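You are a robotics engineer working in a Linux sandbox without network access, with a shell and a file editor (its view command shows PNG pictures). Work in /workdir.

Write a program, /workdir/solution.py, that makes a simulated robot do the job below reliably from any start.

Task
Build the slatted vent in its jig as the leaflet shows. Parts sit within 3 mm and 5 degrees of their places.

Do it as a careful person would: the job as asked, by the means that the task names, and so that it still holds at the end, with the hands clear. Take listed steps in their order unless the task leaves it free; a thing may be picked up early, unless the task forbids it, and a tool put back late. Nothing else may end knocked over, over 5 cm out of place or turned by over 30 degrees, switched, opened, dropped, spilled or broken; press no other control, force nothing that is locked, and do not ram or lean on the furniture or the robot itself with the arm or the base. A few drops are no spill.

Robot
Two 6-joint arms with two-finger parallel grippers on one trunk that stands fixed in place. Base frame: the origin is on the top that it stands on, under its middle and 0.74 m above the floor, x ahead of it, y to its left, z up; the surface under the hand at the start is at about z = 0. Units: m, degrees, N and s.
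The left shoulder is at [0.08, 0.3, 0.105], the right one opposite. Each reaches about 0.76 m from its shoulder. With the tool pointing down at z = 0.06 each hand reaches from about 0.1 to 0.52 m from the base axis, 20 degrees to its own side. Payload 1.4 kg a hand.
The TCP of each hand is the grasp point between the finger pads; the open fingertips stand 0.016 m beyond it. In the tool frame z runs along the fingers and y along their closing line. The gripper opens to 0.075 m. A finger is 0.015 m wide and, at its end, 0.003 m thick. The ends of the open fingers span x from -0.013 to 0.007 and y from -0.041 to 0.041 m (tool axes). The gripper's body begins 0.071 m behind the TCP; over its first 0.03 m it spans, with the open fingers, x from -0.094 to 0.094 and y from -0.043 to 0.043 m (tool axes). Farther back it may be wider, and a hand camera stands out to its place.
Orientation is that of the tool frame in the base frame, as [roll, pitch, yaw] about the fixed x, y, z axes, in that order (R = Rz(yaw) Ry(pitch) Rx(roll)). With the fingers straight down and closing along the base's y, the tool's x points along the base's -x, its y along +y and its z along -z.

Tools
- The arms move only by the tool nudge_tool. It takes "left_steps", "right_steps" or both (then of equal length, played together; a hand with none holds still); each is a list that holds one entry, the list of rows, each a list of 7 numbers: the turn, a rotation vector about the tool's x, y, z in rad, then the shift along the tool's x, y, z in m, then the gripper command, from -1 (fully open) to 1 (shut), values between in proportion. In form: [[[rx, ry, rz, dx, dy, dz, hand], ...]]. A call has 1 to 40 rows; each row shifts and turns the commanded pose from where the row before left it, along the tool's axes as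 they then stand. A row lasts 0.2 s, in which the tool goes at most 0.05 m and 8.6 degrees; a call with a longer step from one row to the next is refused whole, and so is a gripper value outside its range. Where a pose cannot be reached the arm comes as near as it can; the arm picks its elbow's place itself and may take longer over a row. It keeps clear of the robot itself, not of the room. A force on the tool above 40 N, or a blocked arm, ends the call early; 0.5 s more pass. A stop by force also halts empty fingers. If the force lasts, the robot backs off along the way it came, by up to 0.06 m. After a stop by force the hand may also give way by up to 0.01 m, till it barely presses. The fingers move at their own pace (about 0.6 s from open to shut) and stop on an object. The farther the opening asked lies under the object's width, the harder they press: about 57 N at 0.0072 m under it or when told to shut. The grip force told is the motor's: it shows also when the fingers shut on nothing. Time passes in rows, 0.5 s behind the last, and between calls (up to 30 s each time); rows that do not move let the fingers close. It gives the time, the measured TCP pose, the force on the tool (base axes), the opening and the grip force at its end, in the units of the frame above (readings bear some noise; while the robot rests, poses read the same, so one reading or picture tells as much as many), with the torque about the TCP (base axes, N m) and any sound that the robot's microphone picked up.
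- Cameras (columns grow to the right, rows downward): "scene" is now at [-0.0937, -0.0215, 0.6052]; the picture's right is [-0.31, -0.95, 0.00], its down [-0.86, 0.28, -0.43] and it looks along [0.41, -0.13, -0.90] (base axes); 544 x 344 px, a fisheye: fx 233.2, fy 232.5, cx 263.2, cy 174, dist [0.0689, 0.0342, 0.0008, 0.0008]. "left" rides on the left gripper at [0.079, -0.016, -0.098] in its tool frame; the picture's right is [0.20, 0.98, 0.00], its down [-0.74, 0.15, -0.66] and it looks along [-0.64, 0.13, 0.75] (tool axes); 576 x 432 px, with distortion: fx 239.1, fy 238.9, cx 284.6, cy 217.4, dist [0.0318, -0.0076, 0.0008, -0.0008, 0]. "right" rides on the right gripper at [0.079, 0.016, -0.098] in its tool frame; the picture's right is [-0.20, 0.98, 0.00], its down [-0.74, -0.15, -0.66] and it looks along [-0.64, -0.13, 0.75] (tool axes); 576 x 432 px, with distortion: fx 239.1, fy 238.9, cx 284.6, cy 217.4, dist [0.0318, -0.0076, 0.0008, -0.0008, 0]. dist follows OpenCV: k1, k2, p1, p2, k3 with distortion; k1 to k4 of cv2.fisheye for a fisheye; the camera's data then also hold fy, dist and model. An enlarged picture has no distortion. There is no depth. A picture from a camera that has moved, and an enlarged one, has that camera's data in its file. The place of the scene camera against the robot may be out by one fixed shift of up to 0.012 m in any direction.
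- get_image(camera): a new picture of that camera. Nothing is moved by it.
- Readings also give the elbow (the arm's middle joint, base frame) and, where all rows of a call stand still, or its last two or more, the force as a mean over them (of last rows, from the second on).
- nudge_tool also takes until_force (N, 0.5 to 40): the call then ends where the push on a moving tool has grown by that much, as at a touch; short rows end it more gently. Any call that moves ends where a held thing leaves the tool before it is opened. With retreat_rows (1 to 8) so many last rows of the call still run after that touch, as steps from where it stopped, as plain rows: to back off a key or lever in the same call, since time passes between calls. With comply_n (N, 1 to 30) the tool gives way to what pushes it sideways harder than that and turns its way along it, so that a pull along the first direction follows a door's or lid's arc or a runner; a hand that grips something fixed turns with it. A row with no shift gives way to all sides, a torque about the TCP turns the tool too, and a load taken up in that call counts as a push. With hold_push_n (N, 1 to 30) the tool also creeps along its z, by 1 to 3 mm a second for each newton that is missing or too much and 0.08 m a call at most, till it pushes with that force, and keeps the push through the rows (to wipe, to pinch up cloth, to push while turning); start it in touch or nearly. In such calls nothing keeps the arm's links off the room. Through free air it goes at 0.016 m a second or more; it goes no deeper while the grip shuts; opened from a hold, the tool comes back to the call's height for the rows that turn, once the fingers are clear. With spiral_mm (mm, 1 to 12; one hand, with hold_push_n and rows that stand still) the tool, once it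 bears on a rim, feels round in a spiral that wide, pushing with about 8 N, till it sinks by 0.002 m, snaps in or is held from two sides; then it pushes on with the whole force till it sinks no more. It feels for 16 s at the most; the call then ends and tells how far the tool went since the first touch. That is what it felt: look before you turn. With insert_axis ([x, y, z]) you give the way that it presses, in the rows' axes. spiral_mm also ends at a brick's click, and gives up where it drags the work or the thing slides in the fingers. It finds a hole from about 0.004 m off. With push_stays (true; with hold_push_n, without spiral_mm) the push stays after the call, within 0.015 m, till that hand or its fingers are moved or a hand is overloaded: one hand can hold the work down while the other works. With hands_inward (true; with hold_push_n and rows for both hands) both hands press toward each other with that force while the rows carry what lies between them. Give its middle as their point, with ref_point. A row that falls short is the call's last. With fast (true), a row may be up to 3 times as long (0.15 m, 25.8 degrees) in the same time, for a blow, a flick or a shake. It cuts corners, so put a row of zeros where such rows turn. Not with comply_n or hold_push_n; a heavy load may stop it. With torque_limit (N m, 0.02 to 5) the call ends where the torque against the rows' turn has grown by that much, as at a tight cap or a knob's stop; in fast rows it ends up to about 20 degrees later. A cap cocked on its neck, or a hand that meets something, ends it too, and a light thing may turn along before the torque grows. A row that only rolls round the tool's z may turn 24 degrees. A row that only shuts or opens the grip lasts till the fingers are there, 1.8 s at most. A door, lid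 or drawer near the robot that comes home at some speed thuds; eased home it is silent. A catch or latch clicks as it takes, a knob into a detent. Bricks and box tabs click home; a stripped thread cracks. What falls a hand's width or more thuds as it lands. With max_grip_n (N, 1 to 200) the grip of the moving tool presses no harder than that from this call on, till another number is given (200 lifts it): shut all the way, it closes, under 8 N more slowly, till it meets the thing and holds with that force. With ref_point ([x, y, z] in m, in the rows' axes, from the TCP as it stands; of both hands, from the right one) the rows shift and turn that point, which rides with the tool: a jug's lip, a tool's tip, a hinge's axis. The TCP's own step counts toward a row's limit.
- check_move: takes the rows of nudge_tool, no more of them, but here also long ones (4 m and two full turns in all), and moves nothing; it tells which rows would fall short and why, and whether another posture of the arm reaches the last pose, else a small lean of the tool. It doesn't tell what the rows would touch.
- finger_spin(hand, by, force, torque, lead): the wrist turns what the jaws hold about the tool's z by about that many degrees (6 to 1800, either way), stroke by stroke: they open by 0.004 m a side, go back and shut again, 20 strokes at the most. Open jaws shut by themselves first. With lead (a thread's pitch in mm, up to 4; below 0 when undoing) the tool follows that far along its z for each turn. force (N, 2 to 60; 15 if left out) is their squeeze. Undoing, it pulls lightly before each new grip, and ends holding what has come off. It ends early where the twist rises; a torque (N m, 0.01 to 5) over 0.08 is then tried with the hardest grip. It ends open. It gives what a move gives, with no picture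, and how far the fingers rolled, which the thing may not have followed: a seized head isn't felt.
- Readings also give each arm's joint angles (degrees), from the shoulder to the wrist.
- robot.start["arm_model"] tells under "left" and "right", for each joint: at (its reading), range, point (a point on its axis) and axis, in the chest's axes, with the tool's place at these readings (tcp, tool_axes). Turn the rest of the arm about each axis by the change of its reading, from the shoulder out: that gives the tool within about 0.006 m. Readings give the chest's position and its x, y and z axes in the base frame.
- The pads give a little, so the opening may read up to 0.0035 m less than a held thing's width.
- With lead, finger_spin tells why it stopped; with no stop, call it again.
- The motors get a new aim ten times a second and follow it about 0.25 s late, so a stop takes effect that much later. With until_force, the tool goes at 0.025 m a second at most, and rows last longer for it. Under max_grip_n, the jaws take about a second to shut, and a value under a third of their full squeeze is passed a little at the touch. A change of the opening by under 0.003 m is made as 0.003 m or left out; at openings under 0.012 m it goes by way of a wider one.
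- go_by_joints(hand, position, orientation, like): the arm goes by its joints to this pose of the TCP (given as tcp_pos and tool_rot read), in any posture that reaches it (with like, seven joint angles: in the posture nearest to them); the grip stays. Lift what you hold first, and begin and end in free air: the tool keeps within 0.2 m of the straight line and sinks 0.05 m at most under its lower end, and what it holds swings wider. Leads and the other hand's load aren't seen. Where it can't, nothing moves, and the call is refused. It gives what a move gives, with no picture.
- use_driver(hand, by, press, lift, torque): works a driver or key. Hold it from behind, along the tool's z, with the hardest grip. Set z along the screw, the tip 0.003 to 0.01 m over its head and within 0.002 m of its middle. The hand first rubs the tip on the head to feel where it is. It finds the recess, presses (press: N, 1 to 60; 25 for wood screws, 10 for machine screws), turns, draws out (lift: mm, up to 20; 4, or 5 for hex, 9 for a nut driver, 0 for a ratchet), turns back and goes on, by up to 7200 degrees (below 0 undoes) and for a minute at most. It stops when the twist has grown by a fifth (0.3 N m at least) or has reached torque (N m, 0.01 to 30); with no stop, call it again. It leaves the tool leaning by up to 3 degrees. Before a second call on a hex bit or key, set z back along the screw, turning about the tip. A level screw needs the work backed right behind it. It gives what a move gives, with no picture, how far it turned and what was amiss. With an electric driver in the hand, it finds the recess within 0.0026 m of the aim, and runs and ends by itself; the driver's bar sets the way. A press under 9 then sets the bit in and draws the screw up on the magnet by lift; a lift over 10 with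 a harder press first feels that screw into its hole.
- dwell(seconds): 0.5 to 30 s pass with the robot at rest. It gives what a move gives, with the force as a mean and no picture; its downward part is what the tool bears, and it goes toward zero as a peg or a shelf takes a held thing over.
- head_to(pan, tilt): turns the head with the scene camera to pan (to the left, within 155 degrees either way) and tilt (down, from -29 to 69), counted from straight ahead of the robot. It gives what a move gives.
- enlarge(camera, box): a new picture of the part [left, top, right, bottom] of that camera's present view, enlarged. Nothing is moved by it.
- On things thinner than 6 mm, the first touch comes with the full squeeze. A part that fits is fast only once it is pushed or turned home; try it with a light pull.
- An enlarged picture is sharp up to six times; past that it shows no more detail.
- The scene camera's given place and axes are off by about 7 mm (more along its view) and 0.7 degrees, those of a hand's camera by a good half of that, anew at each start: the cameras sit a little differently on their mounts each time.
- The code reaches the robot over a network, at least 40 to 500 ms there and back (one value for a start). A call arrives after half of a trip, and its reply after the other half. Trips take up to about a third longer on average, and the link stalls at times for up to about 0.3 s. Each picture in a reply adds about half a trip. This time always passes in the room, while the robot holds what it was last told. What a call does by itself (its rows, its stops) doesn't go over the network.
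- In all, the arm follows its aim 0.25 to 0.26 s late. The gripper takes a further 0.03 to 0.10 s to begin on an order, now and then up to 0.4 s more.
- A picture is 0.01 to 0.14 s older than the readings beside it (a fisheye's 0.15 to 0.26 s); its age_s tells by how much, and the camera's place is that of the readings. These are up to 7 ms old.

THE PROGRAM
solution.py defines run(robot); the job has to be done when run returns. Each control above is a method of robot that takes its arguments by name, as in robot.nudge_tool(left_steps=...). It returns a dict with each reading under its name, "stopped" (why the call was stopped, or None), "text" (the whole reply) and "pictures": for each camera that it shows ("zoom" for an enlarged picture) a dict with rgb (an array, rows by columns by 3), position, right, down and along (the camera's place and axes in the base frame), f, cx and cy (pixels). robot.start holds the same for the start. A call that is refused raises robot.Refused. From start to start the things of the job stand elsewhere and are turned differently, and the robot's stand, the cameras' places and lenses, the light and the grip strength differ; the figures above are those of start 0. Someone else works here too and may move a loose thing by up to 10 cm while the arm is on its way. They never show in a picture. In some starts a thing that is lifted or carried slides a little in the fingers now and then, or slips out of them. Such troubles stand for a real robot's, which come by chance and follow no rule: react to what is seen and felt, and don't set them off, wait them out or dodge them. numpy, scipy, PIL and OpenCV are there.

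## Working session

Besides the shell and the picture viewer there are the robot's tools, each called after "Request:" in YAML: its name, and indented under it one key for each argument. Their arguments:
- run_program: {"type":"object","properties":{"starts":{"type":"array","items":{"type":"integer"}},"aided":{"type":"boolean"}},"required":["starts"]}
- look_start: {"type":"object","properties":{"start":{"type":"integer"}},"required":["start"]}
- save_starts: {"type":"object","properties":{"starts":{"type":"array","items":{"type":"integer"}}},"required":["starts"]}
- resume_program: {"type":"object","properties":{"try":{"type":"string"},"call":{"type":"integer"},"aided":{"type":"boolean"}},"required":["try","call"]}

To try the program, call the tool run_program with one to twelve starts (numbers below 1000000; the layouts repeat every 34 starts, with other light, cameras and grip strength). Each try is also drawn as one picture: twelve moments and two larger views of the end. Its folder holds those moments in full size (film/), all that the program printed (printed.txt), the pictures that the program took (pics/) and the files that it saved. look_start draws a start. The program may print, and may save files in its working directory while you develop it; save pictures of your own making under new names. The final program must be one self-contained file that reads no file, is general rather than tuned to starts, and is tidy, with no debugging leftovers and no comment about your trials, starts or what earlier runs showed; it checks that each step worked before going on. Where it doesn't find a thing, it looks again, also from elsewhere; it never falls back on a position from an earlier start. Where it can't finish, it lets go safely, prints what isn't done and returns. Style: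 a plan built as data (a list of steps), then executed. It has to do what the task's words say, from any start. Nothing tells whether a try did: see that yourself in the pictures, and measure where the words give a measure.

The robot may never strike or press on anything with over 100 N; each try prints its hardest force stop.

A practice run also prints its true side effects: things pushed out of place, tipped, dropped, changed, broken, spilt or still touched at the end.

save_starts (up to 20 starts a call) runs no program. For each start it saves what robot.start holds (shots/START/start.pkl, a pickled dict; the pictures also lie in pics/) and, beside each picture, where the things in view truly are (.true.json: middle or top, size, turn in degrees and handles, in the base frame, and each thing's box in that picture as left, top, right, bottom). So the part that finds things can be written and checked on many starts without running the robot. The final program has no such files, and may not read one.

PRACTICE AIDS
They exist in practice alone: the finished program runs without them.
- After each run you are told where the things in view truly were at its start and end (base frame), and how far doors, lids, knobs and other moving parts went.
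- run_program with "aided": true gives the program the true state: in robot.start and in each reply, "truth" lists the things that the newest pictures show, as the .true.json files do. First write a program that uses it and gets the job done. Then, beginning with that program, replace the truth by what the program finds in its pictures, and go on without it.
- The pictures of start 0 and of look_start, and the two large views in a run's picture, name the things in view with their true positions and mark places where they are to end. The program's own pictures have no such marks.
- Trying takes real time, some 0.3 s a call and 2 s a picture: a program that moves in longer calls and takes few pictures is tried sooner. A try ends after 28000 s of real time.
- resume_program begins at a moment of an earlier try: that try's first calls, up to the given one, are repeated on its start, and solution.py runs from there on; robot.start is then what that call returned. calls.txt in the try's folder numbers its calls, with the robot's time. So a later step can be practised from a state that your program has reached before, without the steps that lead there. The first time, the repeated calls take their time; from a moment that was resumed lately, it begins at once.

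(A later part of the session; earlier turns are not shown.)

```bash
cd /workdir && cat src/h_bench.py
```

```text
# ---------------------------------------------------------------- what is known of the bench

class Bench:
    """The fixtures, the loose and the seated parts, and the looks that keep their poses true."""

    HEAD_ANGLES = ((0, 57), (-12, 62), (12, 52))
    SURVEY_STRIPS = (-0.52, -0.18, 0.1, 0.4)
    CLEARLY_ABSENT, CLEARLY_THERE = -4, 3

    def __init__(self, robot, arms):
        self.robot, self.arms = robot, arms
        self.fixtures = [Body("stand", shape, pose(), exact=False) for shape in STAND]
        self.loose, self.seated, self.mistaken = [], {}, []
        self.jig = self.scene = self.lens = None
        self.has_changed = False

    def things(self, but=None):
        return [thing for thing in self.fixtures + self.loose + list(self.seated.values()) if thing is not but]

    def bodies(self, but=None):
        moving = [body for arm in self.arms for body in arm.bodies + [arm.held] if body and body is not but]
        return self.things(but) + moving

    def missing(self, kind):
        return kind.count - sum(getattr(body, "kind", None) is kind for body in self.bodies())

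    def misses_any(self):
        return any(self.missing(kind) > 0 for kind in KIT)

    def forget(self, part):
        """Notes that a loose part is not where it was thought to be."""
        self.loose.remove(part)
        part.attach(None, part.cov)
        self.mistaken.append(part)

    def doubt(self, parts):
        """Forgets these parts, and all others on the bench that could have been taken for them."""
        for part in parts:
            self.forget(part)
            self.loose = [other for other in self.loose
                          if other in parts or other.parent or other.shape.colour != part.shape.colour
                          or other.is_adrift < part.is_adrift]

    def seat(self, step):
        """Where the step's part belongs, given how the parts that take it have come to lie."""
        home = self.jig.T @ step.home
        if not step.anchors:
            return home
        planned = np.array([apply(self.jig.T, point) for _, point in step.anchors])
        actual = np.array([apply(self.seated[host].world @ inv(STEPS[host].home), point)
                           for host, point in step.anchors])
        (a, b), (c, d) = (planned[-1] - planned[0])[:2], (actual[-1] - actual[0])[:2]
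        twist = rot("z", np.arctan2(a * d - b * c, a * c + b * d) / DEG)
        return pose(actual.mean(0) * (1, 1, 0)) @ twist @ pose(-planned.mean(0) * (1, 1, 0)) @ home

    def way_out(self, step):
        return self.jig.T[:3, :3] @ step.way_out

    def is_home(self, step):
        part = self.seated.get(step.name)
        return part is not None and part.stand_out < (3 if part.presses < 3 else 4.5) * MM

    def headroom(self, part):
        """How far a part can safely be raised, in view of the shelves."""
        shelves, points = [body for body in self.fixtures if body.name == "shelf"], apply(part.world, part.shape.points)
        is_beneath = Obstacles(shelves).distances(points * (1, 1, 0) + SHELF_UNDERSIDE * UP, floor=False).min() < 0.012
        return SHELF_UNDERSIDE - 0.02 - points[:, 2].max() if is_beneath else np.inf

    def free_places(self, kind):
        """The poses at which the kind's holder, if it has one, can take a part."""
        places = [fixture.T @ place for holder in HOLDERS for fixture in self.fixtures for place in holder.places
                  if holder.kind is kind and fixture.name == holder.name]
        return [T for T in places if all(apart(T, part.world)[0] > 0.015 for part in self.loose)]

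    def presence(self, part, views):
        """How much better the views are explained with the part than without it."""
        others, around = self.bodies(but=part), [thing for thing in self.things(but=part) if thing.exact]
        return (Fit(views, around + [part], others + [part], []).run((3,)).evidence()
                - Fit(views, around, others, []).run((3,)).evidence())

    # -- with the scene camera

    def zoom(self, points, margin=0.0):
        """An enlarged scene view that holds the given points."""
        points = (points[:, None] + box(both(margin), both(margin), [0])).reshape(-1, 3)
        pixels = project(self.lens, apply(inv(self.scene.T), points))
        size = np.array(self.lens["rgb"].shape[1::-1])
        low = np.clip(pixels.min(0), 0, size - 20)
        high = np.clip(pixels.max(0), low + 20, size)
        picture = self.robot.enlarge(camera="scene", box=[int(edge) for edge in (*low, *high)])
        return View(picture["pictures"]["zoom"], self.scene)

    def _overview(self):
        views = [self.zoom(box((0.12, 0.6), (y - 0.19, y + 0.19), (0, 0.05))) for y in self.SURVEY_STRIPS]
        return Survey(views, self.mistaken, self.jig)

    def find_jig(self):
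        """Turns the head to the bench, from one angle after another till it finds the jig."""
        for pan, tilt in self.HEAD_ANGLES:
            self.robot.head_to(pan=pan, tilt=tilt)
            self.robot.dwell(seconds=0.5)
            self.lens = self.robot.get_image(camera="scene")["pictures"]["scene"]
            self.scene = Frame(camera_pose(self.lens), cov=spread((6, 6, 8), 0.8))
            survey = self._overview()
            found = survey.find_fixture("jig", JIG, [], camera=self.scene)
            if found:
                self.jig = survey.jig = found[0]
                self.scene.cov = spread(0.3, 0.03)
                found += [Body("shelf", shape, pose(), self.jig, exact=False) for shape in SHELVES]
                self.fixtures += [body for body in found + [survey.find_leaflet()] if body]
                return self.find_missing(survey, may_have_fallen=False)
        raise Setback("the jig is not to be seen")

    def survey(self):
        """Looks over the whole bench: forgets the parts that have gone, and searches for them."""
        survey = self._overview()
        self.has_changed = False
        self.loose = [part for part in self.loose if part.parent or self._still_there(survey, part)]
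        self.find_missing(survey)

    def _still_there(self, survey, part):
        fit = Fit(survey.views, [part], self.bodies(), [part]).run((6, 4))
        is_misread = (is_jamb(part) and part.world[2, 2] > 0.9
                      and not shows_mouths(survey.views, part, self.bodies(but=part)))
        fit.undo()
        return fit.support()[0] > 0.36 and survey.filling(part, self.things(but=part)) > 0.6 and not is_misread

    def find_missing(self, survey, may_have_fallen=True):
        """Searches a survey for the holders and the parts whose places are not known."""
        def find(kinds):
            while part := survey.find_part([kind for kind in kinds if self.missing(kind) > 0],
                                           self.bodies(), may_have_fallen):
                self.loose.append(part)

        for colour in ("pine", "green"):
            find([kind for kind in KIT if kind.shape.colour == colour and kind is not DOWEL])
        for holder in HOLDERS:
            self._find_holder(survey, holder)
            find([holder.kind])

    def _find_holder(self, survey, holder):
        fixture = next((body for body in self.fixtures if body.name == holder.name), None)
        if fixture is None:
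            found = survey.find_fixture(holder.name, holder.shape, self.bodies(), holder) or []
            self.fixtures += found[:1]
            parts = found[1:]
        elif self.missing(holder.kind) > 0:
            views = [self.zoom(fixture.corners(), 0.02)]
            parts = [Part(holder.kind, inv(fixture.T) @ T, fixture) for T in self.free_places(holder.kind)]
            parts = [part for part in parts if self.presence(part, views) > self.CLEARLY_THERE]
        else:
            parts = []
        for part in parts[:self.missing(holder.kind)]:
            part.cov = spread((0.4, 0.3, 0.05), (0.8, 0.8 if part.kind is DOWEL else 0.05, 0.2))
            self.loose.append(part)

    def _frame_survey(self):
        return Survey([self.zoom(apply(self.jig.T, box(both(0.12), both(0.19), (0, 0.08))))], [], self.jig)

    def check_frame(self):
        """Forgets the seated parts that have left their seats."""
        survey, parts = self._frame_survey(), list(self.seated.values())
        Fit(survey.views, [self.jig] + parts, self.bodies(), [self.scene] + parts).run((5, 3))
        for name, part in list(self.seated.items()):
            if (self.presence(part, survey.views) < 3 * self.CLEARLY_ABSENT
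                    or survey.colour_seen(part, self.bodies(but=part), 1) < 0.15):
                print(f"The {name} has left its seat.")
                del self.seated[name]

    def find_in_seat(self, step, least):
        """Counts a missing part as seated if its colour shows in the step's guides with a presence above `least`."""
        has_guides = all(host in self.seated for host, _ in step.anchors)
        if has_guides and step.name not in self.seated and self.missing(step.kind) > 0:
            part = Part(step.kind, shifted(self.seat(step), self.way_out(step) * 0.8))
            if (self._fit_in_guides(part, step, [self.zoom(part.corners(), 0.04)]) > least
                    and self._frame_survey().colour_seen(part, self.bodies(), 1) > 0.6):
                self.seated[step.name] = part

    def _fit_in_guides(self, part, step, views):
        """Fits a part somewhere between where it is thought to be and the step's seat; gives its presence there."""
        home, axis = self.seat(step), unit(self.way_out(step))
        home = min((home @ twin for twin in step.kind.twins), key=lambda T: apart(T, part.T)[1])
        farthest = max((part.T[:3, 3] - home[:3, 3]) @ axis, 0)
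        length, width, _ = part.shape.high
        hanging = [rot(about, sign * min(3 * MM / half / DEG, 10)) for about, half in (("y", length), ("x", width))
                   for sign in (-1, 1)]
        guesses = ([part.T] + [shifted(home, axis * out) for out in np.arange(0, farthest + 2 * MM, 4 * MM)]
                   + [shifted(home @ tilt, axis * 3 * MM) for tilt in hanging if step.nestle.any()])
        bodies, scores = self.bodies(but=part) + [part], []
        for T in guesses:
            part.T, part.cov = T, spread(0.7, 0.5)
            Fit(views, [part], bodies, [part]).run((5, 3))
            scores.append((self.presence(part, views), part.T))
        presence, part.T = max(scores, key=lambda entry: entry[0])
        part.cov, part.stand_out = spread(0.3, 0.15), ((part.corners() - apply(home, part.shape.corners)) @ axis).max()
        return presence

    # -- with a hand's camera

    def look(self, arm, near=None):
        """Fits the hand's pose, what it holds and the things round it; the scene camera helps at the points `near`."""
        views, bodies, eye = [arm.view()], self.bodies(), arm.camera.world[:3, 3]
        offered = [other.held for other in self.arms if other.held and other.held.is_adrift]
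        watched = [thing for thing in self.things() + offered if thing.exact
                   and np.linalg.norm(thing.corners() - eye, axis=1).min() < 0.4]
        adrift = [thing for thing in watched if getattr(thing, "is_adrift", False)]
        doubt = np.sqrt(np.trace(arm.tool.cov[:3, :3])) / 0.12 + np.sqrt(np.trace(arm.tool.cov[3:, 3:]))
        reach = int(np.clip(2.5 * doubt * views[0].lens["f"], 12, 50))
        Fit(views, [thing for thing in watched if thing not in adrift], bodies, [arm.tool]).run((reach, 6), search=True)
        if near is not None:
            views.append(self.zoom(near, 0.035))
        for part in adrift:
            Fit(views, [part], bodies, [part]).run((20, 6), search=True)
        held = [arm.held] if arm.held else []
        if held:
            self._follow_load(arm.held, views, bodies)
        movable = [thing for thing in watched if thing is not self.jig] + held + [self.scene] * (len(views) - 1)
        fit = Fit(views, watched + held, bodies, [arm.tool] + movable).run((5, 3))
        arm.tool.cov = fit.cov_of(arm.tool)
        arm.learn()
        for part in self.loose:
            support, count = fit.support(part)
            if part.parent is None and count >= 40 and support < 0.3 and not part.was_missed:
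                self.has_changed = part.was_missed = True
        return fit

    def survey_by_hand(self, arm):
        self.find_missing(Survey([arm.plain_view()], self.mistaken, self.jig))

    @staticmethod
    def _follow_load(part, views, bodies):
        """Puts a held part where it was gripped or last slid to, unless the views clearly show a new slide."""
        def evidence_at(T):
            part.T = T
            return Fit(views, [part], bodies, [part]).run((5,)).evidence()

        evidence, grip = max(((evidence_at(T), T) for T in part.grips), key=lambda entry: entry[0])
        cov, sideways = part.cov, min(5, part.shape.high[0] / MM / 2)
        part.T, part.cov = grip, cov + spread_from(pose(-FINGERTIP) @ grip, spread((sideways, 0, 5), (0, 4, 0)))
        slid = Fit(views, [part], bodies, [part]).run((24, 8, 5), search=True)
        if slid.support()[0] > 0.38 and slid.evidence() > evidence + 0.1 * abs(evidence) + 3:
            grip = step_pose(step_between(pose(), part.T @ inv(grip)) * (1, 0, 1, 0, 1, 0)) @ grip
            part.grips[1:] = [grip]
        part.T, part.cov = grip, cov

    def watch_load(self, arm, near=None):
        """Looks, and makes sure that the part is still in the fingers."""
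        if not arm.has_load:
            raise Setback(f"the {arm.held.name} has slipped out")
        return self.look(arm, near)

    def watch_offer(self, arm, giver):
        """Looks, and makes sure that the part which the other hand offers is there."""
        fit = self.look(arm)
        if fit.support(giver.held)[0] < 0.25 or not giver.has_load:
            raise Setback(f"the {giver.held.name} is not to be seen in the {giver.hand} hand")
        return fit

    def check_way_round(self, jamb, views):
        """Makes sure that a held jamb turns its top to these views; one that had fallen can have been misread."""
        if not shows_mouths(views, jamb, self.bodies(but=jamb)):
            flip = rot("xyz"[np.abs(jamb.T[2, :3]).argmax()], 180)
            jamb.T, jamb.grips = jamb.T @ flip, [grip @ flip for grip in jamb.grips]
            raise Setback(f"the {jamb.name} is the other way round")

    @staticmethod
    def take(arm, part):
        """Notes that the fingers have closed on the part, which puts it midway between their pads."""
        part.attach(arm.tool, None)
        normal = max(part.T[:3, 1:3].T, key=lambda axis: abs(axis[1]))
        square = pose(FINGERTIP) @ pose(rotation=turn(np.cross(normal, (0, np.sign(normal[1]), 0)))) @ pose(-FINGERTIP)
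        part.T = square @ part.T
        part.T[1, 3] = 0
        lengthwise = np.clip(part.shape.high[0] / MM / 70, 0.8, 1.6)
        doubt = spread((lengthwise, 0.3, 0.7), (0.4, 0.6, 0.3))
        part.cov = spread_from(pose(-FINGERTIP) @ part.T, doubt)
        part.grips, part.is_adrift, arm.held = [part.T], False, part

    def check_seated(self, arm, step):
        """Makes sure that a part which has been let go is in its seat, and finds how far it still stands out."""
        part = self.seated[step.name]
        released = part.T
        part.T = min((self.seat(step) @ twin for twin in step.kind.twins), key=lambda T: apart(T, released)[1])
        part.cov = spread(0.7, 0.5)
        views = self.look(arm, part.corners()).views
        part.T = released
        if self._fit_in_guides(part, step, views) < self.CLEARLY_ABSENT:
            del self.seated[step.name]
            raise Setback(f"the {step.name} is not in its seat")
```

```bash
cd /workdir && cat src/i_grip.py
```

```text
# ---------------------------------------------------------------- holds

# A hold gives the tool's pose in the part's frame, and the part's equal turns with which it may be used.
# A stand is how an arm takes or gives up a hold at one place: with which of those turns, with what tilt
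# and opening of the hand, and how far short of home.
Hold = namedtuple("Hold", "cost tool twins")
Stand = namedtuple("Stand", "cost arm hold twin tilt opening short")
LIFT = 0.075
TILTS = (0, 4, -4, 8, -8, 12, -12)


def cheapest(options, count=None):
    return sorted(filter(None, options), key=lambda option: option.cost)[:count]


def width_in(kind, tool):
    """How wide a part is between the fingers of a tool at this pose in the part's frame."""
    return kind.shape.size_in(inv(tool))[1]


def upright_twins(kind):
    return [twin for twin in kind.twins if twin[2, 2] > 0.9]


def hold_from_above(top, depth, offset, heading, lean):
    height = top - depth + 5.6 * MM * abs(np.sin(lean * DEG))
    return pointing_down((offset, 0, height), heading, lean) @ pose(-FINGERTIP)


def holds(kind):
    """The holds in which a part can be seated: upright, by its faces."""
    twins = upright_twins(kind)
    headings = (0, 180) if len(twins) == 1 else (0,)
    return cheapest(Hold(abs(offset) / 25 + abs(lean) / 20,
                         hold_from_above(kind.shape.high[2], kind.grip_depth * MM, offset * MM, heading, lean), twins)
                    for offset, lean, heading in itertools.product(kind.grip_offsets, kind.leans, headings))


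def resting_holds(part):
    """The holds of a part from above, however it rests."""
    posture = posture_of(part)
    length, _, height = part.shape.size_in(posture)
    depth, reach = min(height - 2.4 * MM, 16 * MM), min(length / 2 - 7 * MM, 0.1)
    offsets = np.linspace(-0.9, 0.9, 7) * reach
    return cheapest(Hold(abs(offset) / 0.06 + abs(lean) / 20,
                         inv(posture) @ hold_from_above(height / 2, depth, offset, heading, lean), [pose()])
                    for offset, lean, heading in itertools.product(offsets, (0, 15, -15, 30), (0, 180)))


def tilted(tool, degrees):
    """The tool, tipped to one side about its fingertips."""
    return tool @ pose(FINGERTIP) @ rot("x", degrees) @ pose(-FINGERTIP)


def drawn_back(tool, distance):
    return tool @ pose((0, 0, -distance))


def reach_cost(arm, tool):
    room = room_of(arm.joints_for(tool)) / DEG
    return np.inf if room < 2.5 else max(0.0, 10 - room) / 5


def clearance_cost(clearance):
    return np.inf if clearance < 0 else max(0.0, 1 - clearance / (4 * MM))


def sight_cost(arm, tool, height, obstacles):
    """The cost of things that hide from the hand's camera the point that much above the fingertips."""
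    ray = np.linspace(apply(tool, FINGERTIP) + height * UP, (tool @ arm.camera.T)[:3, 3], 20)
    return 1.5 * (obstacles.distances(ray).min() < 0)


def clearance_coming_down(arm, tool, opening, obstacles):
    joints = arm.joints_for(tool)
    return min(arm.clearance(arm.raised(joints, height), opening, obstacles) for height in (0, 0.015, 0.03))


def lifted(arm, tool, height, opening, obstacles):
    """Readings that hold the tool that much higher (leaning out if it must), with a clear way there; or None."""
    start = arm.joints_for(tool)
    for share in (0, 0.2, 0.4, 0.6, 0.8, 1):
        straight = arm.joints_for(shifted(tool, (0, 0, (1 - share) * height)))
        way = np.linspace(arm.raised(straight, share * height), start, 6)[:max(1, int(height / 0.022))]
        if (room_of(straight) >= min(room_of(start), 6 * DEG) - DEG
                and all(arm.clearance(joints, opening, obstacles) >= 0 for joints in way)):
            return way[0]
    return None


# ---------------------------------------------------------------- ways

# A way brings a part to its seat, or nearer to it. Its legs are done in turn.
Way = namedtuple("Way", "cost legs")
Pick = namedtuple("Pick", "part stand")
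Seat = namedtuple("Seat", "step stand")
HandOver = namedtuple("HandOver", "place giver stand")
Push = namedtuple("Push", "part stand shift")
LetDown = namedtuple("LetDown", "arm")
NO_WAY = Way(9.0, [])


class Planner:
    """Chooses the part, the hands and the holds for a step, and the routes through the air."""

    TUCKED = np.array([0, -10, 85, 82, 0, 0]) * DEG
    RUN_UP = 0.06

    def __init__(self, bench):
        self.bench = bench
        self.failed = []

    def obstacles(self, without=None):
        return Obstacles(self.bench.things(but=without))

    def distrust(self, way):
        """Makes the holds of a way that has failed less welcome."""
        self.failed += [leg.stand for leg in way.legs[:1] if not isinstance(leg, LetDown)]

    def _doubt(self, arm, hold):
        return 0.7 * sum(stand.arm is arm and np.allclose(stand.hold.tool, hold.tool) for stand in self.failed)

    def way_for(self, step):
        """What to do next for a step. Fallen parts come first: those in the way, then those that it can use."""
        for arm in self.bench.arms:
            if arm.held:
                return (arm.held.kind is step.kind and self.way_from_hand(step, arm)) or self.way_to_rest(arm)
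        if step.name in self.bench.seated:
            return self.way_to_press(step)
        home = self.bench.seat(step)
        room = Obstacles([Part(step.kind, home), Part(step.kind, shifted(home, self.bench.way_out(step)))])
        for part in self.bench.loose:
            if part.is_adrift and part.kind is not step.kind and room.distances(
                    apply(part.world, part.shape.points), floor=False).min() < 5 * MM:
                for take in cheapest(self._takes(part, resting_holds(part), 1), 1):
                    return Way(take.cost, [Pick(part, take)])
        parts = [part for part in self.bench.loose if part.kind is step.kind]
        for group in ([part for part in parts if part.is_adrift], [part for part in parts if not part.is_adrift]):
            upright = [part for part in group if posture_of(part)[2, 2] > 0.9]
            way = self.straight_way(step, upright)
            if way.cost > 4:
                way = self.way_by_spot(step, upright, way.cost - 2 if way.legs else way.cost) or way
            if not way.legs:
                way = self.way_by_both_hands(step, group) or way
            if way.cost > 5:
                way = self.way_to_ease(group) or way
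            if way.legs:
                return way
        self.bench.doubt(parts)
        raise Setback(f"no hand can bring the {step.name} to its place")

    # -- stands

    def stand_at(self, arm, kind, T, hold, obstacles, budget, tilts=TILTS):
        """The best stand for this hold of a part that rests at T, or None."""
        best, base = None, hold.cost + self._doubt(arm, hold)
        for stand in cheapest(Stand(base + abs(tilt) / 4 + reach_cost(arm, tilted(T @ twin @ hold.tool, tilt)),
                                    arm, hold, twin, tilt, None, 0)
                              for twin, tilt in itertools.product(hold.twins, tilts) if base + abs(tilt) / 4 < budget):
            if stand.cost >= budget:
                break
            tool = tilted(T @ stand.twin @ hold.tool, stand.tilt)
            sight = sight_cost(arm, tool, 0.028, obstacles)
            for spare, extra in ((20 * MM, 0), (13 * MM, 0.3)):
                opening = width_in(kind, hold.tool) + spare
                cost = stand.cost + sight + extra + clearance_cost(clearance_coming_down(arm, tool, opening, obstacles))
                if cost < budget and lifted(arm, tool, LIFT, opening, obstacles) is not None:
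                    best, budget = stand._replace(cost=cost, opening=opening), cost
        return best

    def stand_in_seat(self, arm, step, hold, obstacles, budget):
        """The best stand for bringing the step's part to its seat in this hold, or None."""
        home, way_out = self.bench.seat(step), self.bench.way_out(step)
        opening = max(width_in(step.kind, hold.tool) + 10 * MM, 14 * MM)
        best = None
        for twin in hold.twins if hold.cost < budget else []:
            tool = home @ twin @ hold.tool
            entry = home @ step.ways_in[0][0] @ twin @ hold.tool
            reach = hold.cost + max(reach_cost(arm, tool), reach_cost(arm, shifted(entry, (0, 0, 0.01))))
            for short in np.arange(0, 0.6 * np.linalg.norm(way_out), 2 * MM):
                if reach + short / 0.01 >= budget:
                    break
                joints = arm.joints_for(shifted(tool, unit(way_out) * short))
                cost = reach + short / 0.01 + clearance_cost(arm.clearance(joints, opening, obstacles) + MM)
                if cost < budget and lifted(arm, entry, LIFT / 2, opening, obstacles) is not None:
                    best, budget = Stand(cost, arm, hold, twin, 0, opening, short), cost
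        return best

    def stand_to_touch(self, part, points, obstacles):
        """The best stand for leading the shut fingertips through these points, or None."""
        leans, sides = (0, 15, -15, 30, 40), (0, 15, -15, 30, -30, 40, -40)
        options = [(abs(lean) / 20 + abs(side) / 20, arm,
                    [pointing_down(point, heading, lean, side) @ pose(-FINGERTIP) for point in points])
                   for arm, heading, lean, side in itertools.product(self.bench.arms, range(0, 360, 15), leans, sides)]
        best, budget = None, 6
        for cost, arm, tools in sorted(options, key=lambda option: option[0]):
            if cost < budget:
                cost += reach_cost(arm, tools[0]) + reach_cost(arm, tools[-1])
            if cost < budget:
                cost += clearance_cost(min([clearance_coming_down(arm, tools[0], 0, self.obstacles())]
                                           + [arm.clearance(arm.joints_for(tool), 0, obstacles) for tool in tools[1:]]))
            if cost < budget and lifted(arm, tools[0], LIFT, 0, obstacles) is not None:
                best, budget = Stand(cost, arm, Hold(0, inv(part.world) @ tools[0], []), pose(), 0, 0, 0), cost
        return best

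    def _takes(self, part, choice, count, without=None):
        """For each arm, the best few stands for taking a part where it rests."""
        obstacles, tilts = self.obstacles(without), TILTS if part.parent is None else (0,)
        return [stand for arm in self.bench.arms for stand in cheapest(
            (self.stand_at(arm, part.kind, part.world, hold, obstacles, 6, tilts) for hold in choice), count)]

    # -- ways with one hand

    def straight_way(self, step, parts):
        """Takes one of the parts straight to the step's seat."""
        best = NO_WAY
        for part in parts:
            obstacles, others = self.obstacles(), self.obstacles(without=part)
            for hold, arm in itertools.product(holds(step.kind), self.bench.arms):
                change = 0.4 * arm.is_parked - hold.cost
                take = self.stand_at(arm, step.kind, part.world, hold, obstacles, best.cost - 0.4 * arm.is_parked,
                                     TILTS if part.parent is None else (0,))
                give = take and self.stand_in_seat(arm, step, hold, others, best.cost - take.cost - change)
                if give:
                    best = Way(take.cost + give.cost + change, [Pick(part, take), Seat(step, give)])
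        return best

    def _spots(self, part, posture, jig_too):
        """Free poses for the part on the bench (and amid the jig), with their distances; the nearest first."""
        jig, (length, width, height), found = self.bench.jig.T, part.shape.size_in(posture), []
        on_jig = jig @ pose((0, 0, JIG_TOP * MM))
        on_bench = [pose((x, jig[1, 3] + y, 0))
                    for x, y in itertools.product(np.arange(0.13, 0.52, 0.025), np.arange(-0.5, 0.55, 0.05))]
        arms = [Body("arm", LINK_SHAPES[0], pose(base)) for base in ARM_BASE.values()]
        around = Obstacles(self.bench.things(but=part) + arms)
        fallen = Obstacles([other for other in self.bench.loose if other.is_adrift and other is not part])
        outline = box(np.linspace(*both(length / 2), 24), both(width / 2), [0])
        midway = (jig[:2, 3] + part.world[:2, 3]) / 2
        for place, yaw in itertools.product([on_jig] * jig_too + on_bench, range(0, 360, 15)):
            T, foot = place @ rot("z", yaw), 0.016 if place is on_jig else 0.003
            column = np.vstack([apply(T, outline) + UP * z for z in (foot, SHELF_UNDERSIDE)])
            if around.distances(column, floor=False).min() > 0.015 and fallen.distances(column, False).min() > 0.028:
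                found.append((np.linalg.norm(T[:2, 3] - midway), shifted(T, UP * height / 2) @ posture))
        return sorted(found, key=lambda entry: entry[0])

    def _putting_down(self, kind, T, drop=6 * MM):
        return interim_step(kind, inv(self.bench.jig.T) @ T, drop)

    def way_by_spot(self, step, parts, budget):
        """Sets a part down where a second hold can take it to the seat; or None."""
        kind, best = step.kind, None
        for part in parts if kind not in (SLAT, DOWEL) else []:
            others = self.obstacles(without=part)
            lasts = cheapest((self.stand_in_seat(arm, step, hold, others, 3)
                              for hold, arm in itertools.product(holds(kind)[:16], self.bench.arms)), 3)
            takes = cheapest(self._takes(part, holds(kind), 4), 4)
            for distance, T in self._spots(part, pose(), True) if takes and lasts else []:
                for take, last in itertools.product(takes, lasts):
                    cost = (0.3 * take.cost - take.hold.cost + last.cost - last.hold.cost
                            + 3 * distance + 0.3 * (take.arm is not last.arm))
                    left = budget - cost
                    give = self.stand_at(take.arm, kind, T, take.hold, others, left - last.hold.cost, (0,))
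                    again = give and self.stand_at(last.arm, kind, T, last.hold, others, left - give.cost, (0,))
                    if again:
                        budget = cost + give.cost + again.cost
                        best = Way(max(budget, take.cost), [Pick(part, take), Seat(self._putting_down(kind, T), give)])
        return best

    def way_to_rest(self, arm):
        """Puts what an arm holds into a free place of its holder, on a free spot, or else straight down."""
        part, obstacles, hold = arm.held, self.obstacles(), Hold(0, inv(arm.held.T), [pose()])
        posture = min(all_postures(part.kind), key=lambda posture: (posture @ hold.tool)[2, 2])
        steps = [self._putting_down(part.kind, T) for _, T in self._spots(part, posture, False)]
        if posture[2, 2] > 0.9:
            steps = [self._putting_down(part.kind, T, 12 * MM) for T in self.bench.free_places(part.kind)] + steps
            hold = hold._replace(twins=upright_twins(part.kind))
        gives = ((step, self.stand_in_seat(arm, step, hold, obstacles, budget))
                 for budget, step in itertools.product((2, 6), steps))
        for step, give in itertools.islice((entry for entry in gives if entry[1]), 12):
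            entry = self.bench.seat(step) @ step.ways_in[0][0] @ give.twin @ hold.tool
            if self.route(arm, lifted(arm, entry, LIFT / 2, arm.opening, obstacles)):
                return Way(give.cost, [Seat(step, give)])
        return Way(NO_WAY.cost, [LetDown(arm)])

    def way_to_press(self, step):
        """Presses on a seated part where it stands out most."""
        part, axis = self.bench.seated[step.name], unit(self.bench.way_out(step))
        along = part.world[:3, 0] * np.sign(part.world[:3, 0] @ axis)
        top = part.world[:3, 3] + axis * part.shape.high[2]
        for share in (0.6, 0.4, 0):
            point = top + along * share * (part.shape.high[0] - 5 * MM) + 5 * MM * UP
            stand = self.stand_to_touch(part, [point, point - axis * part.stand_out], self.obstacles(without=part))
            if stand:
                shift = self.bench.jig.T[:3, :3] @ step.nestle * 2.5 - axis * (part.stand_out + 4 * MM) - 5 * MM * UP
                return Way(stand.cost, [Push(part, stand, shift)])
        raise Setback(f"no hand can press the {step.name} home")

    def way_to_ease(self, parts):
        """Makes one of the parts, which are hard to take, easier to take; or None."""
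        options = []
        for part in parts:
            now = self._hardness(part)
            if now > 2:
                options += [*self._rakes(part, now - 0.5), *self._clearings(part, now - 0.5)]
        return next(iter(cheapest(options)), None)

    def _hardness(self, part, without=None):
        choice = holds(part.kind) if posture_of(part)[2, 2] > 0.9 else resting_holds(part)
        return min((take.cost for take in self._takes(part, choice, 1, without)), default=NO_WAY.cost)

    def _rakes(self, part, budget):
        """Ways that push a part over the bench, to where it is easier to take."""
        posture, T, others = posture_of(part), part.T, self.obstacles(without=part)
        rest, size = part.world @ inv(posture), part.shape.size_in(posture)
        for angle, length in itertools.product(range(0, 360, 45), (0.045, 0.09)) if part.parent is None else []:
            local = rot("z", angle)[:3, 0]
            way, half = unit(rest[:3, :3] @ local * (1, 1, 0)), 0.5 / np.abs(local / size).max()
            swept = np.vstack([apply(T, part.shape.points[::5]) + way * far
                               for far in np.arange(0.01, length + 0.012, 0.01)])
            if others.distances(swept + 3 * MM * UP, floor=False).min() < 0:
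                continue
            part.T = shifted(T, way * length)
            after, part.T = self._hardness(part) + 10 * length + 0.3 * (angle % 180 != 90), T
            for gap in (0.012, 0.018) if after < budget else []:
                start = rest[:3, 3] - way * (half + gap) + UP * (min(6 * MM, 0.55 * size[2]) - size[2] / 2)
                if stand := self.stand_to_touch(part, np.linspace(start, start + way * (gap + length), 4), others):
                    yield Way(after + stand.cost / 2, [Push(part, stand, way * (gap + length))])

    def _clearings(self, part, budget):
        """Ways that take up a neighbour which keeps the fingers from a part."""
        for other in self.bench.loose:
            gap = Obstacles([part]).distances(apply(other.world, other.shape.points), floor=False).min()
            if other is not part and other.parent is None and gap < 0.025:
                after = self._hardness(part, without=other) + 1
                for take in self._takes(other, resting_holds(other), 1) if after < budget else []:
                    yield Way(after + take.cost / 2, [Pick(other, take)])

    # -- ways with both hands

    def way_by_both_hands(self, step, parts):
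        """Takes a part as it lies and passes it to the other hand, if possible in a hold fit for the seat; or None."""
        pairs = []
        for part in parts:
            others = self.obstacles(without=part)
            lasts = [self.stand_in_seat(arm, step, hold, others, 5) or Stand(hold.cost + 5, arm, hold, pose(), 0, 0, 0)
                     for hold, arm in itertools.product(holds(step.kind)[:24], self.bench.arms)]
            pairs += [(take, last, [Pick(part, take)])
                      for take, last in itertools.product(self._takes(part, resting_holds(part), 24), lasts)]
        return self._passing(step.kind, pairs)

    def way_from_hand(self, step, arm):
        """Seats the part that an arm holds, or passes it to a hand that can; or None."""
        obstacles, hold = self.obstacles(), Hold(0, inv(arm.held.T), upright_twins(step.kind))
        give = self.stand_in_seat(arm, step, hold, obstacles, 5)
        if give:
            return Way(give.cost, [Seat(step, give)])
        first = Stand(0, arm, hold, pose(), 0, arm.opening + 0.02, 0)
        lasts = cheapest(self.stand_in_seat(other, step, hold, obstacles, 5)
                         for hold, other in itertools.product(holds(step.kind), self.bench.arms))
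        return self._passing(step.kind, [(first, last, []) for last in lasts])

    def _passing(self, kind, pairs):
        """The way through the cheapest pair of stands in which a part can pass from one hand to the other, or None."""
        pairs = sorted((pair for pair in pairs if pair[0].arm is not pair[1].arm),
                       key=lambda pair: pair[0].cost + pair[1].cost)
        for (first, last, legs), twin in itertools.product(pairs[:600], kind.twins[::1 + len(kind.twins) // 24]):
            stand = last._replace(twin=twin, opening=width_in(kind, last.hold.tool) + 22 * MM)
            place = self._meeting_place(kind, first, stand) if self._hands_fit(first, stand) else None
            if place is not None:
                return Way(first.cost, legs + [HandOver(place, first.arm, stand)])
        return None

    @staticmethod
    def _hands_fit(first, second):
        """Whether two hands keep clear of each other while one comes up to a part and the other leaves it."""
        for away, near in ((0, 0), (0, 0.02), (0.02, 0), (0, 0.045), (0.045, 0)):
            T = inv(drawn_back(first.hold.tool, away)) @ drawn_back(second.twin @ second.hold.tool, near)
            if (first.arm.gap_to(second.arm, T, first.opening, second.opening) < 6 * MM
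                    or second.arm.gap_to(first.arm, inv(T), second.opening, first.opening) < 6 * MM):
                return False
        return True

    def _meeting_place(self, kind, *stands):
        """A pose of the part in the air at which both hands, each from its own side, reach it with ease; or None.

        The second hand should see the part against the bench rather than against the wooden wall behind it.
        """
        obstacles, options = self.obstacles(), []
        for yaw, pitch, roll in itertools.product(range(0, 360, 30), range(-60, 61, 30), range(0, 360, 15)):
            R = rot("z", yaw) @ rot("y", pitch) @ rot("x", roll)
            tools = [(stand.arm, R @ stand.twin @ stand.hold.tool) for stand in stands]
            if all(tool[2, 2] < 0.1 and tool[1, 2] * ARM_BASE[arm.hand][1] < 0 for arm, tool in tools):
                ahead, _, upward = (tools[1][1] @ stands[1].arm.camera.T)[:3, 2]
                for place in ((0.26, 0, 0.2), (0.34, 0, 0.17)):
                    ends = [(arm, arm.joints_for(drawn_back(shifted(tool, place), back)))
                            for arm, tool in tools for back in (0, self.RUN_UP)]
                    room = min(room_of(joints) for _, joints in ends) / DEG
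                    if room > 8:
                        cost = max(0, 16 - room) / 12 + upward + 0.5 * max(0, ahead)
                        options.append((cost, shifted(R, place), ends))
        for _, T, ends in sorted(options, key=lambda option: option[0]):
            if (obstacles.distances(apply(T, kind.shape.points[::5])).min() > 0.02
                    and all(arm.clearance(joints, 0.06, obstacles) > 0.012 for arm, joints in ends)):
                return T
        return None

    # -- routes

    def route(self, arm, goal):
        """Readings that lead clear of everything to the goal, or None. From beneath a shelf it first draws back."""
        if goal is None:
            return None
        other = [body for each in self.bench.arms if each is not arm for body in each.bodies + [each.held] if body]
        obstacles = Obstacles(self.bench.things() + other)
        load = apply(arm.held.T, arm.held.shape.points[::5]) if arm.held else None

        def clearance(joints):
            gap = arm.clearance(joints, arm.opening, obstacles)
            if load is not None:
                points = apply(arm.pose_at(joints), load)
                gap = min(gap, obstacles.distances(points).min() - 3 * MM, arm.gap_to_itself(joints, points) - 5 * MM)
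            return gap

        def tucked(joints, share):
            return joints + share * (self.TUCKED - joints) * [0, 1, 1, 1, 1, 0]

        ends = [(arm.pose_at(joints)[:3, 3], clearance(joints)) for joints in (arm.joints, goal)]
        starts = [arm.joints] + [arm.joints_for(shifted(arm.tool.T, (-back, 0, 0))) for back in (0.04, 0.08, 0.13)]
        starts = [start for start in starts if room_of(start) > 0] or starts[:1]
        tucks = sorted(itertools.product((0, 0.15, 0.35, 0.6, 1), repeat=2), key=sum)
        least, best = -8 * MM, None
        for start, (first, last) in itertools.product(starts, tucks):
            path, worst = [arm.joints, start, tucked(start, first), tucked(goal, last), goal], 0.0
            for joints in (joints for a, b in zip(path, path[1:])
                           for joints in np.linspace(a, b, int(np.abs(b - a).max() / (2.5 * DEG)) + 2)[1:]):
                place = arm.pose_at(joints)[:3, 3]
                need = min(0.015, *(gap - 2 * MM + 0.2 * np.linalg.norm(place - end) for end, gap in ends))
                worst = min(worst, clearance(joints) - need)
                if worst <= least:
                    break
            if worst > least:
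                least, best = worst, path[1:]
            if least == 0:
                break
        return best
```

```bash
cd /workdir && cat /tmp/s9.py | head -40; cat src/debug.py; cat src/build.py
```

```text
# first surveys again, against the earlier result
exec(open('/workdir/src/dev.py').read())
for run in sys.argv[1:]:
    d=f'/workdir/runs/{run}'
    B,views=load(sorted(glob.glob(d+'/survey_*.pkl'),key=lambda f:int(f.split('_')[-1][:-4]))[0])
    for k in KIT: k.shape.holes=k.shape.holes
    old=B.loose; oldf=list(B.fixtures); B.loose=[]; B.fixtures=[f for f in B.fixtures if f.name not in(RACK.name,BLOCK.name)]
    B.zoom=None; t=time.time(); S=Survey(views,[],None); j=S.find_fixture('jig',JIG,[]); S.jig=B.jig; B.find_missing(S,False)
    bad=[(p.name,(p.world[:3,3]*1e3).round().tolist()) for p in B.loose if not any(q.kind is p.kind and is_near(p.kind,p.world,q.world,2,2) for q in old)]
    print(run,'%.0fs'%(time.time()-t),'jig %.1f'%(apart(j[0].T,B.jig.T)[0]*1e3),len(B.loose),bad,flush=True)
# ---- development only: logging, overlays, checkpoints
import json,pickle,time,os,traceback,io
np.set_printoptions(precision=2,suppress=True,linewidth=220)
RESUME=None; STOP=None; PICS=True; VERB=False; DROPS={}
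#CONFIG
class Proxy:
    def __init__(s,r): s.r=r; s.start=r.start; s.Refused=r.Refused; s.n=0; s.pics=0; s.truth=[]; s.clock=0; s.last=None
    def __getattr__(s,k):
        def f(**kw):
            s.n+=1; s.pics+=k in('get_image','enlarge'); rep=getattr(s.r,k)(**kw); s.clock=rep.get('clock',s.clock); s.last=rep
            if rep.get('truth') and rep.get('pictures'): s.truth=rep['truth']
            if rep.get('stopped'): log('STOPPED',rep['stopped'])
            snd=[l for l in rep.get('text','').splitlines() if 'sound' in l.lower() or 'heard' in l.lower()]
            if snd: log('SOUND',snd)
            return rep
        return f
_T0=time.time(); _P=None; _L=None; _depth=0
def log(*a):
    global _L
    if _L is None: _L=open('log.txt','w')
    print('%4d %5.0f'%(_P.n if _P else 0,_P.clock if _P else 0),' '*_depth+' '.join(str(x) for x in a),file=_L,flush=True)
def s6(d): return '[%5.1f %5.1f %5.1f|%5.2f %5.2f %5.2f]'%(*(d[:3]*1e3),*(d[3:]/DEG))
def registry():
    g=globals(); R={k:v for k,v in g.items() if isinstance(v,(type,Shape,Kind,Holder))}
    for k in KIT: R['shape '+k.name]=k.shape
    for h in (RACK,BLOCK): R['shape '+h.name]=h.shape
    for nm,L in (('SH',SHELVES),('ST',STAND),('LK',LINK_SHAPES),('FL',FINGERS['left']),('FR',FINGERS['right'])):
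        for i,v in enumerate(L): R[nm+str(i)]=v
    R['robot']=_P; R['Refused']=_P.Refused; return R
def save(b,name):
    ids={id(v):k for k,v in registry().items()}
    class P(pickle.Pickler):
        def persistent_id(s,o): return ids.get(id(o))
    P(open(name,'wb')).dump(b)
def load(name):
    R=registry()
    class U(pickle.Unpickler):
        def persistent_load(s,k): return R[k]
    return U(open(name,'rb')).load()
def draw(fit,view,label=''):
    im=np.clip(view.rgb,0,255).astype(np.uint8)[:,:,::-1].copy()
    for e in fit.edges:
        if e.view is not view: continue
        px=project(view.lens,apply(inv(view.camera.world)@e.body.world,e.points)); s=e.support()
        for p,q in zip(px,s): cv2.circle(im,tuple(int(v) for v in np.rint(p*16)),10,(0,255,0) if q>0.3 else (0,0,255),-1,cv2.LINE_AA,4)
    cv2.putText(im,label,(5,15),0,0.5,(0,255,255),1)
    return im
def wrap(cls,name,before=None,after=None,indent=0):
    if not hasattr(cls,name): return
    f=getattr(cls,name)
    def g(self,*a,**k):
        global _depth
        c=before(self,*a,**k) if before else None
        _depth+=indent
        try: r=f(self,*a,**k)
        except Setback as e:
            if not getattr(e,'told',0): log('SETBACK',e); e.told=1
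            raise
        finally: _depth-=indent
        if after: after(self,c,r,*a,**k)
        return r
    setattr(cls,name,g)
_B=None; _STEP=None; _GOAL=None
def to_true(bench):
    y0=min((.05,0,-.05,-.1),key=lambda y:abs(y-bench.jig.T[1,3])); return pose((.312,y0,0))@inv(bench.jig.T)
def truth_of(bench,part):
    c=(to_true(bench)@part.world)[:3,3]
    ts=[t for t in _P.truth if part.name in t['name'] and 'centre' in t]
    if not ts: return ''
    t=min(ts,key=lambda t:np.linalg.norm(t['centre']-c)); return 'est-true %s y%s t%s'%(((c-t['centre'])*1e3).round(1),t.get('yaw'),t.get('tilt'))
def after_look(bench,c,fit,arm,*a,**k):
    m='look %s inn %s sup %.2f/%d'%(arm.hand[0],s6(step_between(c,arm.tool.T)),*fit.support())
    if arm.held:
        m+=' held %.2f/%d %s'%(*fit.support(arm.held),s6(step_between(_HOLD,arm.held.T)) if _HOLD is not None else '')
        if _GOAL is not None and _GOAL.kind is arm.held.kind:
            h=bench.seat(_GOAL); tw=min(arm.held.kind.twins,key=lambda t:apart(h@t,arm.held.world)[1]); W=arm.held.world@inv(tw)
            if apart(h,W)[0]<0.12: m+=' seat '+s6(np.r_[W[:3,3]-h[:3,3],turn_of(W@inv(h))])
        m+=' '+truth_of(bench,arm.held)
    elif _PART is not None and _PART in fit.watched:
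        m+=' part %.2f/%d %s %s'%(*fit.support(_PART),s6(step_between(_HOLD,inv(arm.tool.T)@_PART.world)) if _PART in bench.loose or _PART.is_adrift else '',truth_of(bench,_PART))
    low=[(p.name,)+tuple(np.round(fit.support(p),2)) for p in bench.loose if fit.support(p)[1]>=40 and fit.support(p)[0]<0.38 and p.parent is None]
    log(m); json.dump(_P.truth,open('lk/%04d.json'%_P.n,'w'),default=list)
    if low: log('LOW',[(a,float(b),int(c)) for a,b,c in low])
    if PICS:
        os.makedirs('ov',exist_ok=True)
        for i,v in enumerate(fit.views): cv2.imwrite('ov/%04d_%d.jpg'%(_P.n,i),draw(fit,v,str(_P.n)),[1,88])
_HOLD=None; _PART=None
def tell(s):
    h=s.hold.tool
    return '%s cost %.1f z %s tip %s tilt %s open %.0f short %.0f'%(s.arm.hand,s.cost,h[:3,2].round(2),((h@pose(FINGERTIP))[:3,3]*1e3).round(),s.tilt,s.opening*1e3,s.short*1e3)
def before_pick(b,part,s):
    global _HOLD,_PART
    _HOLD=inv(s.hold.tool); _PART=part
    log('PICK',part.name,'at',(part.world[:3,3]*1e3).round(),'up',part.world[2,:3].round(2),tell(s))
def before_push(b,part,s,shift):
    global _HOLD,_PART
    _HOLD=inv(s.hold.tool); _PART=part
    log('PUSH',part.name,'at',(part.world[:3,3]*1e3).round(),'by',(shift*1e3).round(),tell(s))
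def before_hand(b,place,giver,s):
    global _HOLD,_PART
    _HOLD=inv(s.twin@s.hold.tool); _PART=giver.held
    log('HAND_OVER',(place[:3,3]*1e3).round(),tell(s))
def before_seat(b,st,s):
    global _GOAL,_HOLD
    _GOAL=st; _HOLD=inv(s.hold.tool); log('INSERT' if st.name in STEPS else 'SET_DOWN',(b.bench.seat(st)[:3,3]*1e3).round(),tell(s))
def before_do(b,st):
    global _STEP
    save(b,'state_%d.pkl'%_P.n)
    if st is not _STEP: log('==== STEP',st.name,'real %.0fs'%(time.time()-_T0))
    _STEP=st
_travel=Builder.travel
def travel(b,arm,*goals):
    goal=goals[0] if goals else None
    if arm.held and _STEP and _STEP.name in DROPS and goal is not None:
        f=DROPS.pop(_STEP.name)
        if f is None: f=np.random.default_rng([int(abs(v)*1e4) for v in _P.start['left_tcp_pos']]+[_P.n]).random()
        path=np.array([arm.joints]+(b.planner.route(arm,goal) or [arm.joints+1e-3])); d=np.r_[0,np.cumsum(np.abs(np.diff(path,axis=0)).max(1)+1e-9)]
        mid=np.array([np.interp(f*d[-1],d,c) for c in path.T]); arm.go([q for q,e in zip(path[1:],d[1:]) if e<f*d[-1]]+[mid])
        log('INJECT drop',round(f,2),(arm.held.world[:3,3]*1e3).round()); arm.set_opening(arm.opening+0.014); arm.set_opening(0)
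        raise Setback('injected drop')
    _travel(b,arm,*goals)
Builder.travel=travel
def force(arm): return 'F%s'%np.round(_P.last[arm.hand+'_force'])
def after_follow(c,part):
    d=step_between(c,part.T)
    if np.abs(d[:3]).max()>2e-3 or np.abs(d[3:]).max()>1.5*DEG: log('SLID',s6(d))
_ff=Bench._follow_load
def _fl(part,views,bodies):
    c=part.T.copy(); _ff(part,views,bodies); after_follow(c,part)
Bench._follow_load=staticmethod(_fl)
def after_view(a,c,v):
    if RESUME: return
    st=_P.start; m=inv(a._pose_in(st))@camera_pose(st['pictures'][a.hand])
    T=camera_pose(v.lens)@inv(m); R=tool_pose(a.hand,a.joints); d=np.r_[T[:3,3]-R[:3,3],step_between(R,T)[3:]]
    if np.abs(d[3:]).max()>0.17*DEG: log('DRIFT',s6(d))
wrap(Arm,'view',None,after_view)
def before_look(b,arm,*a,**k):
    os.makedirs('lk',exist_ok=True); save((b,arm,a,_P.pics,_STEP and _STEP.name),'lk/%04d.pkl'%(_P.n+1)); return arm.tool.T.copy()
wrap(Bench,'look',before_look,after_look)
for nm in ('enter','push_home','back_out'): wrap(Seating,nm,(lambda nm:lambda b,*a,**k:log(nm.upper()))(nm))
wrap(Builder,'pick',before_pick,indent=1)
wrap(Builder,'push',before_push,indent=1)
wrap(Builder,'hand_over',before_hand,indent=1)
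wrap(Builder,'seat',before_seat,indent=1)
wrap(Builder,'advance',before_do)
for nm in ('recover','search','withdraw'): wrap(Builder,nm,(lambda nm:lambda b,*a,**k:log(nm.upper()))(nm),indent=1)
wrap(Planner,'way_for',lambda *a:time.time(),lambda p,c,r,st:time.time()-c>3 and log('planned in %.0fs'%(time.time()-c)))
wrap(Bench,'find_in_seat',lambda b,st,l:st.name in b.seated,lambda b,c,r,st,l:not c and st.name in b.seated and log('FOUND_IN_SEAT',st.name,b.seated[st.name].stand_out))
wrap(Bench,'_fit_in_guides',None,lambda b,c,r,p,st,v:log('presence %.1f'%r))
wrap(Arm,'go',None,lambda s,c,r,path,**k:log('go',s.hand[0],'n',len(path),'miss',(s.joints-path[-1])/DEG))
wrap(Arm,'settle',lambda s,j,*a:(j-s.joints)*s.FINE/DEG,lambda s,c,r,j,f,*a:a or log('settle',c,'left',(j-s.joints)*s.FINE/DEG))
wrap(Arm,'follow',None,lambda s,c,r,path,**k:log('follow miss',(s.joints-path[-1])/DEG,force(s)))
wrap(Arm,'lower',lambda s,q,**k:s.joints.copy(),lambda s,c,r,q,**k:log('lower %.1f mm, short %.1f'%((q-c[1])*s.lever(s.joints)*1e3,(q-s.joints[1])*s.lever(s.joints)*1e3),'others',(s.joints-c)/DEG,force(s)))
wrap(Arm,'send',None,lambda s,c,r,cmds:VERB and log('    send',len(cmds),'cmd-read',(s.command+s.sag-s.joints)/DEG,'read',s.joints/DEG))
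wrap(Arm,'wiggle',None,lambda s,c,r,j,z:log('wiggle',z,force(s)))
wrap(Arm,'set_opening',None,lambda s,c,r,o:log('opening %.1f -> %.1f'%(o*1e3,s.opening*1e3),force(s)))
wrap(Arm,'calibrate_camera',lambda s:s.camera.T.copy(),lambda s,c,r:log('mount',c[:3,3]*1e3,s6(step_between(c,s.camera.T))))
def after_survey(b,c,r,*a,**k):
    miss={k.name:b.missing(k) for k in KIT if b.missing(k)}
    log('SURVEY missing',miss,'jig',b.jig.T[:2,3]*1e3,[(p.name,((to_true(b)@p.world)[:3,3]*1e3).round().tolist(),p.world[2,:3].round(2).tolist(),truth_of(b,p)) for p in b.loose if p.is_adrift])
    save((b,_SURVEY.views),'survey_%d.pkl'%_P.n)
_si=Survey.__init__
def _sn(s,*a):
    global _SURVEY
    _SURVEY=s; _si(s,*a)
Survey.__init__=_sn
wrap(Bench,'find_missing',None,after_survey)
wrap(Bench,'check_seated',None,lambda b,c,r,arm,st:(p:=b.seated[st.name]) and log('SEATED',st.name,'out %.1f'%(p.stand_out*1e3),truth_of(b,p),s6(np.r_[(inv(b.jig.T)@p.T)[:3,3]-st.home[:3,3],min((turn_of(inv(b.jig.T)@p.T@t@inv(st.home)) for t in p.kind.twins),key=np.linalg.norm)])))
_att=Builder.attempt
def _attempt(action,*a):
    def f():
        try: action(*a)
        except Setback: raise
        except Exception as e: log('EXCEPTION',traceback.format_exc()); print('EXCEPTION',repr(e)); raise
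    return _att(f)
Builder.attempt=staticmethod(_attempt)
_run=run
def run(robot):
    global _P,Builder,PLAN
    _P=Proxy(robot)
    if 'random' in DROPS:
        g=np.random.default_rng([int(abs(v)*1e4) for v in robot.start['left_tcp_pos']]); kinds=DROPS.pop('random')
        for k in g.permutation(len(kinds))[:DROPS.pop('n',2)]: DROPS[g.choice([s.name for s in PLAN if s.kind.name==kinds[k]])]=None
        log('DROPS',DROPS)
    if STOP: PLAN=PLAN[:[s.name for s in PLAN].index(STOP)+1]
    if RESUME:
        _P.start={**robot.start,'pictures':{h:{'rgb':np.zeros((432,576,3))} for h in HANDS}}
        b=load(RESUME); _P.n=int(RESUME.split('_')[-1][:-4]); b.prepare=lambda:b.__dict__.pop('prepare'); cls=Builder; Builder=lambda r:b
        globals()['BuilderClass']=cls
    try: _run(_P)
    except Exception as e:
        log(traceback.format_exc()); print('FAILED',_STEP and _STEP.name,repr(e))
    log('END real %.0fs'%(time.time()-_T0))
import glob,sys
s=''.join(open(f).read() for f in sorted(glob.glob('/workdir/src/[a-z]_*.py')))
conf=[a for a in sys.argv[1:] if '=' in a]
for extra in sys.argv[1:]:
    if '=' not in extra: s+='\n\n'+open(f'/workdir/src/{extra}.py').read()
s=s.replace('#CONFIG','\n'.join(conf))
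open('/workdir/solution.py','w').write(s)
compile(s,'solution.py','exec')
print(len(s.splitlines()),'lines')
```

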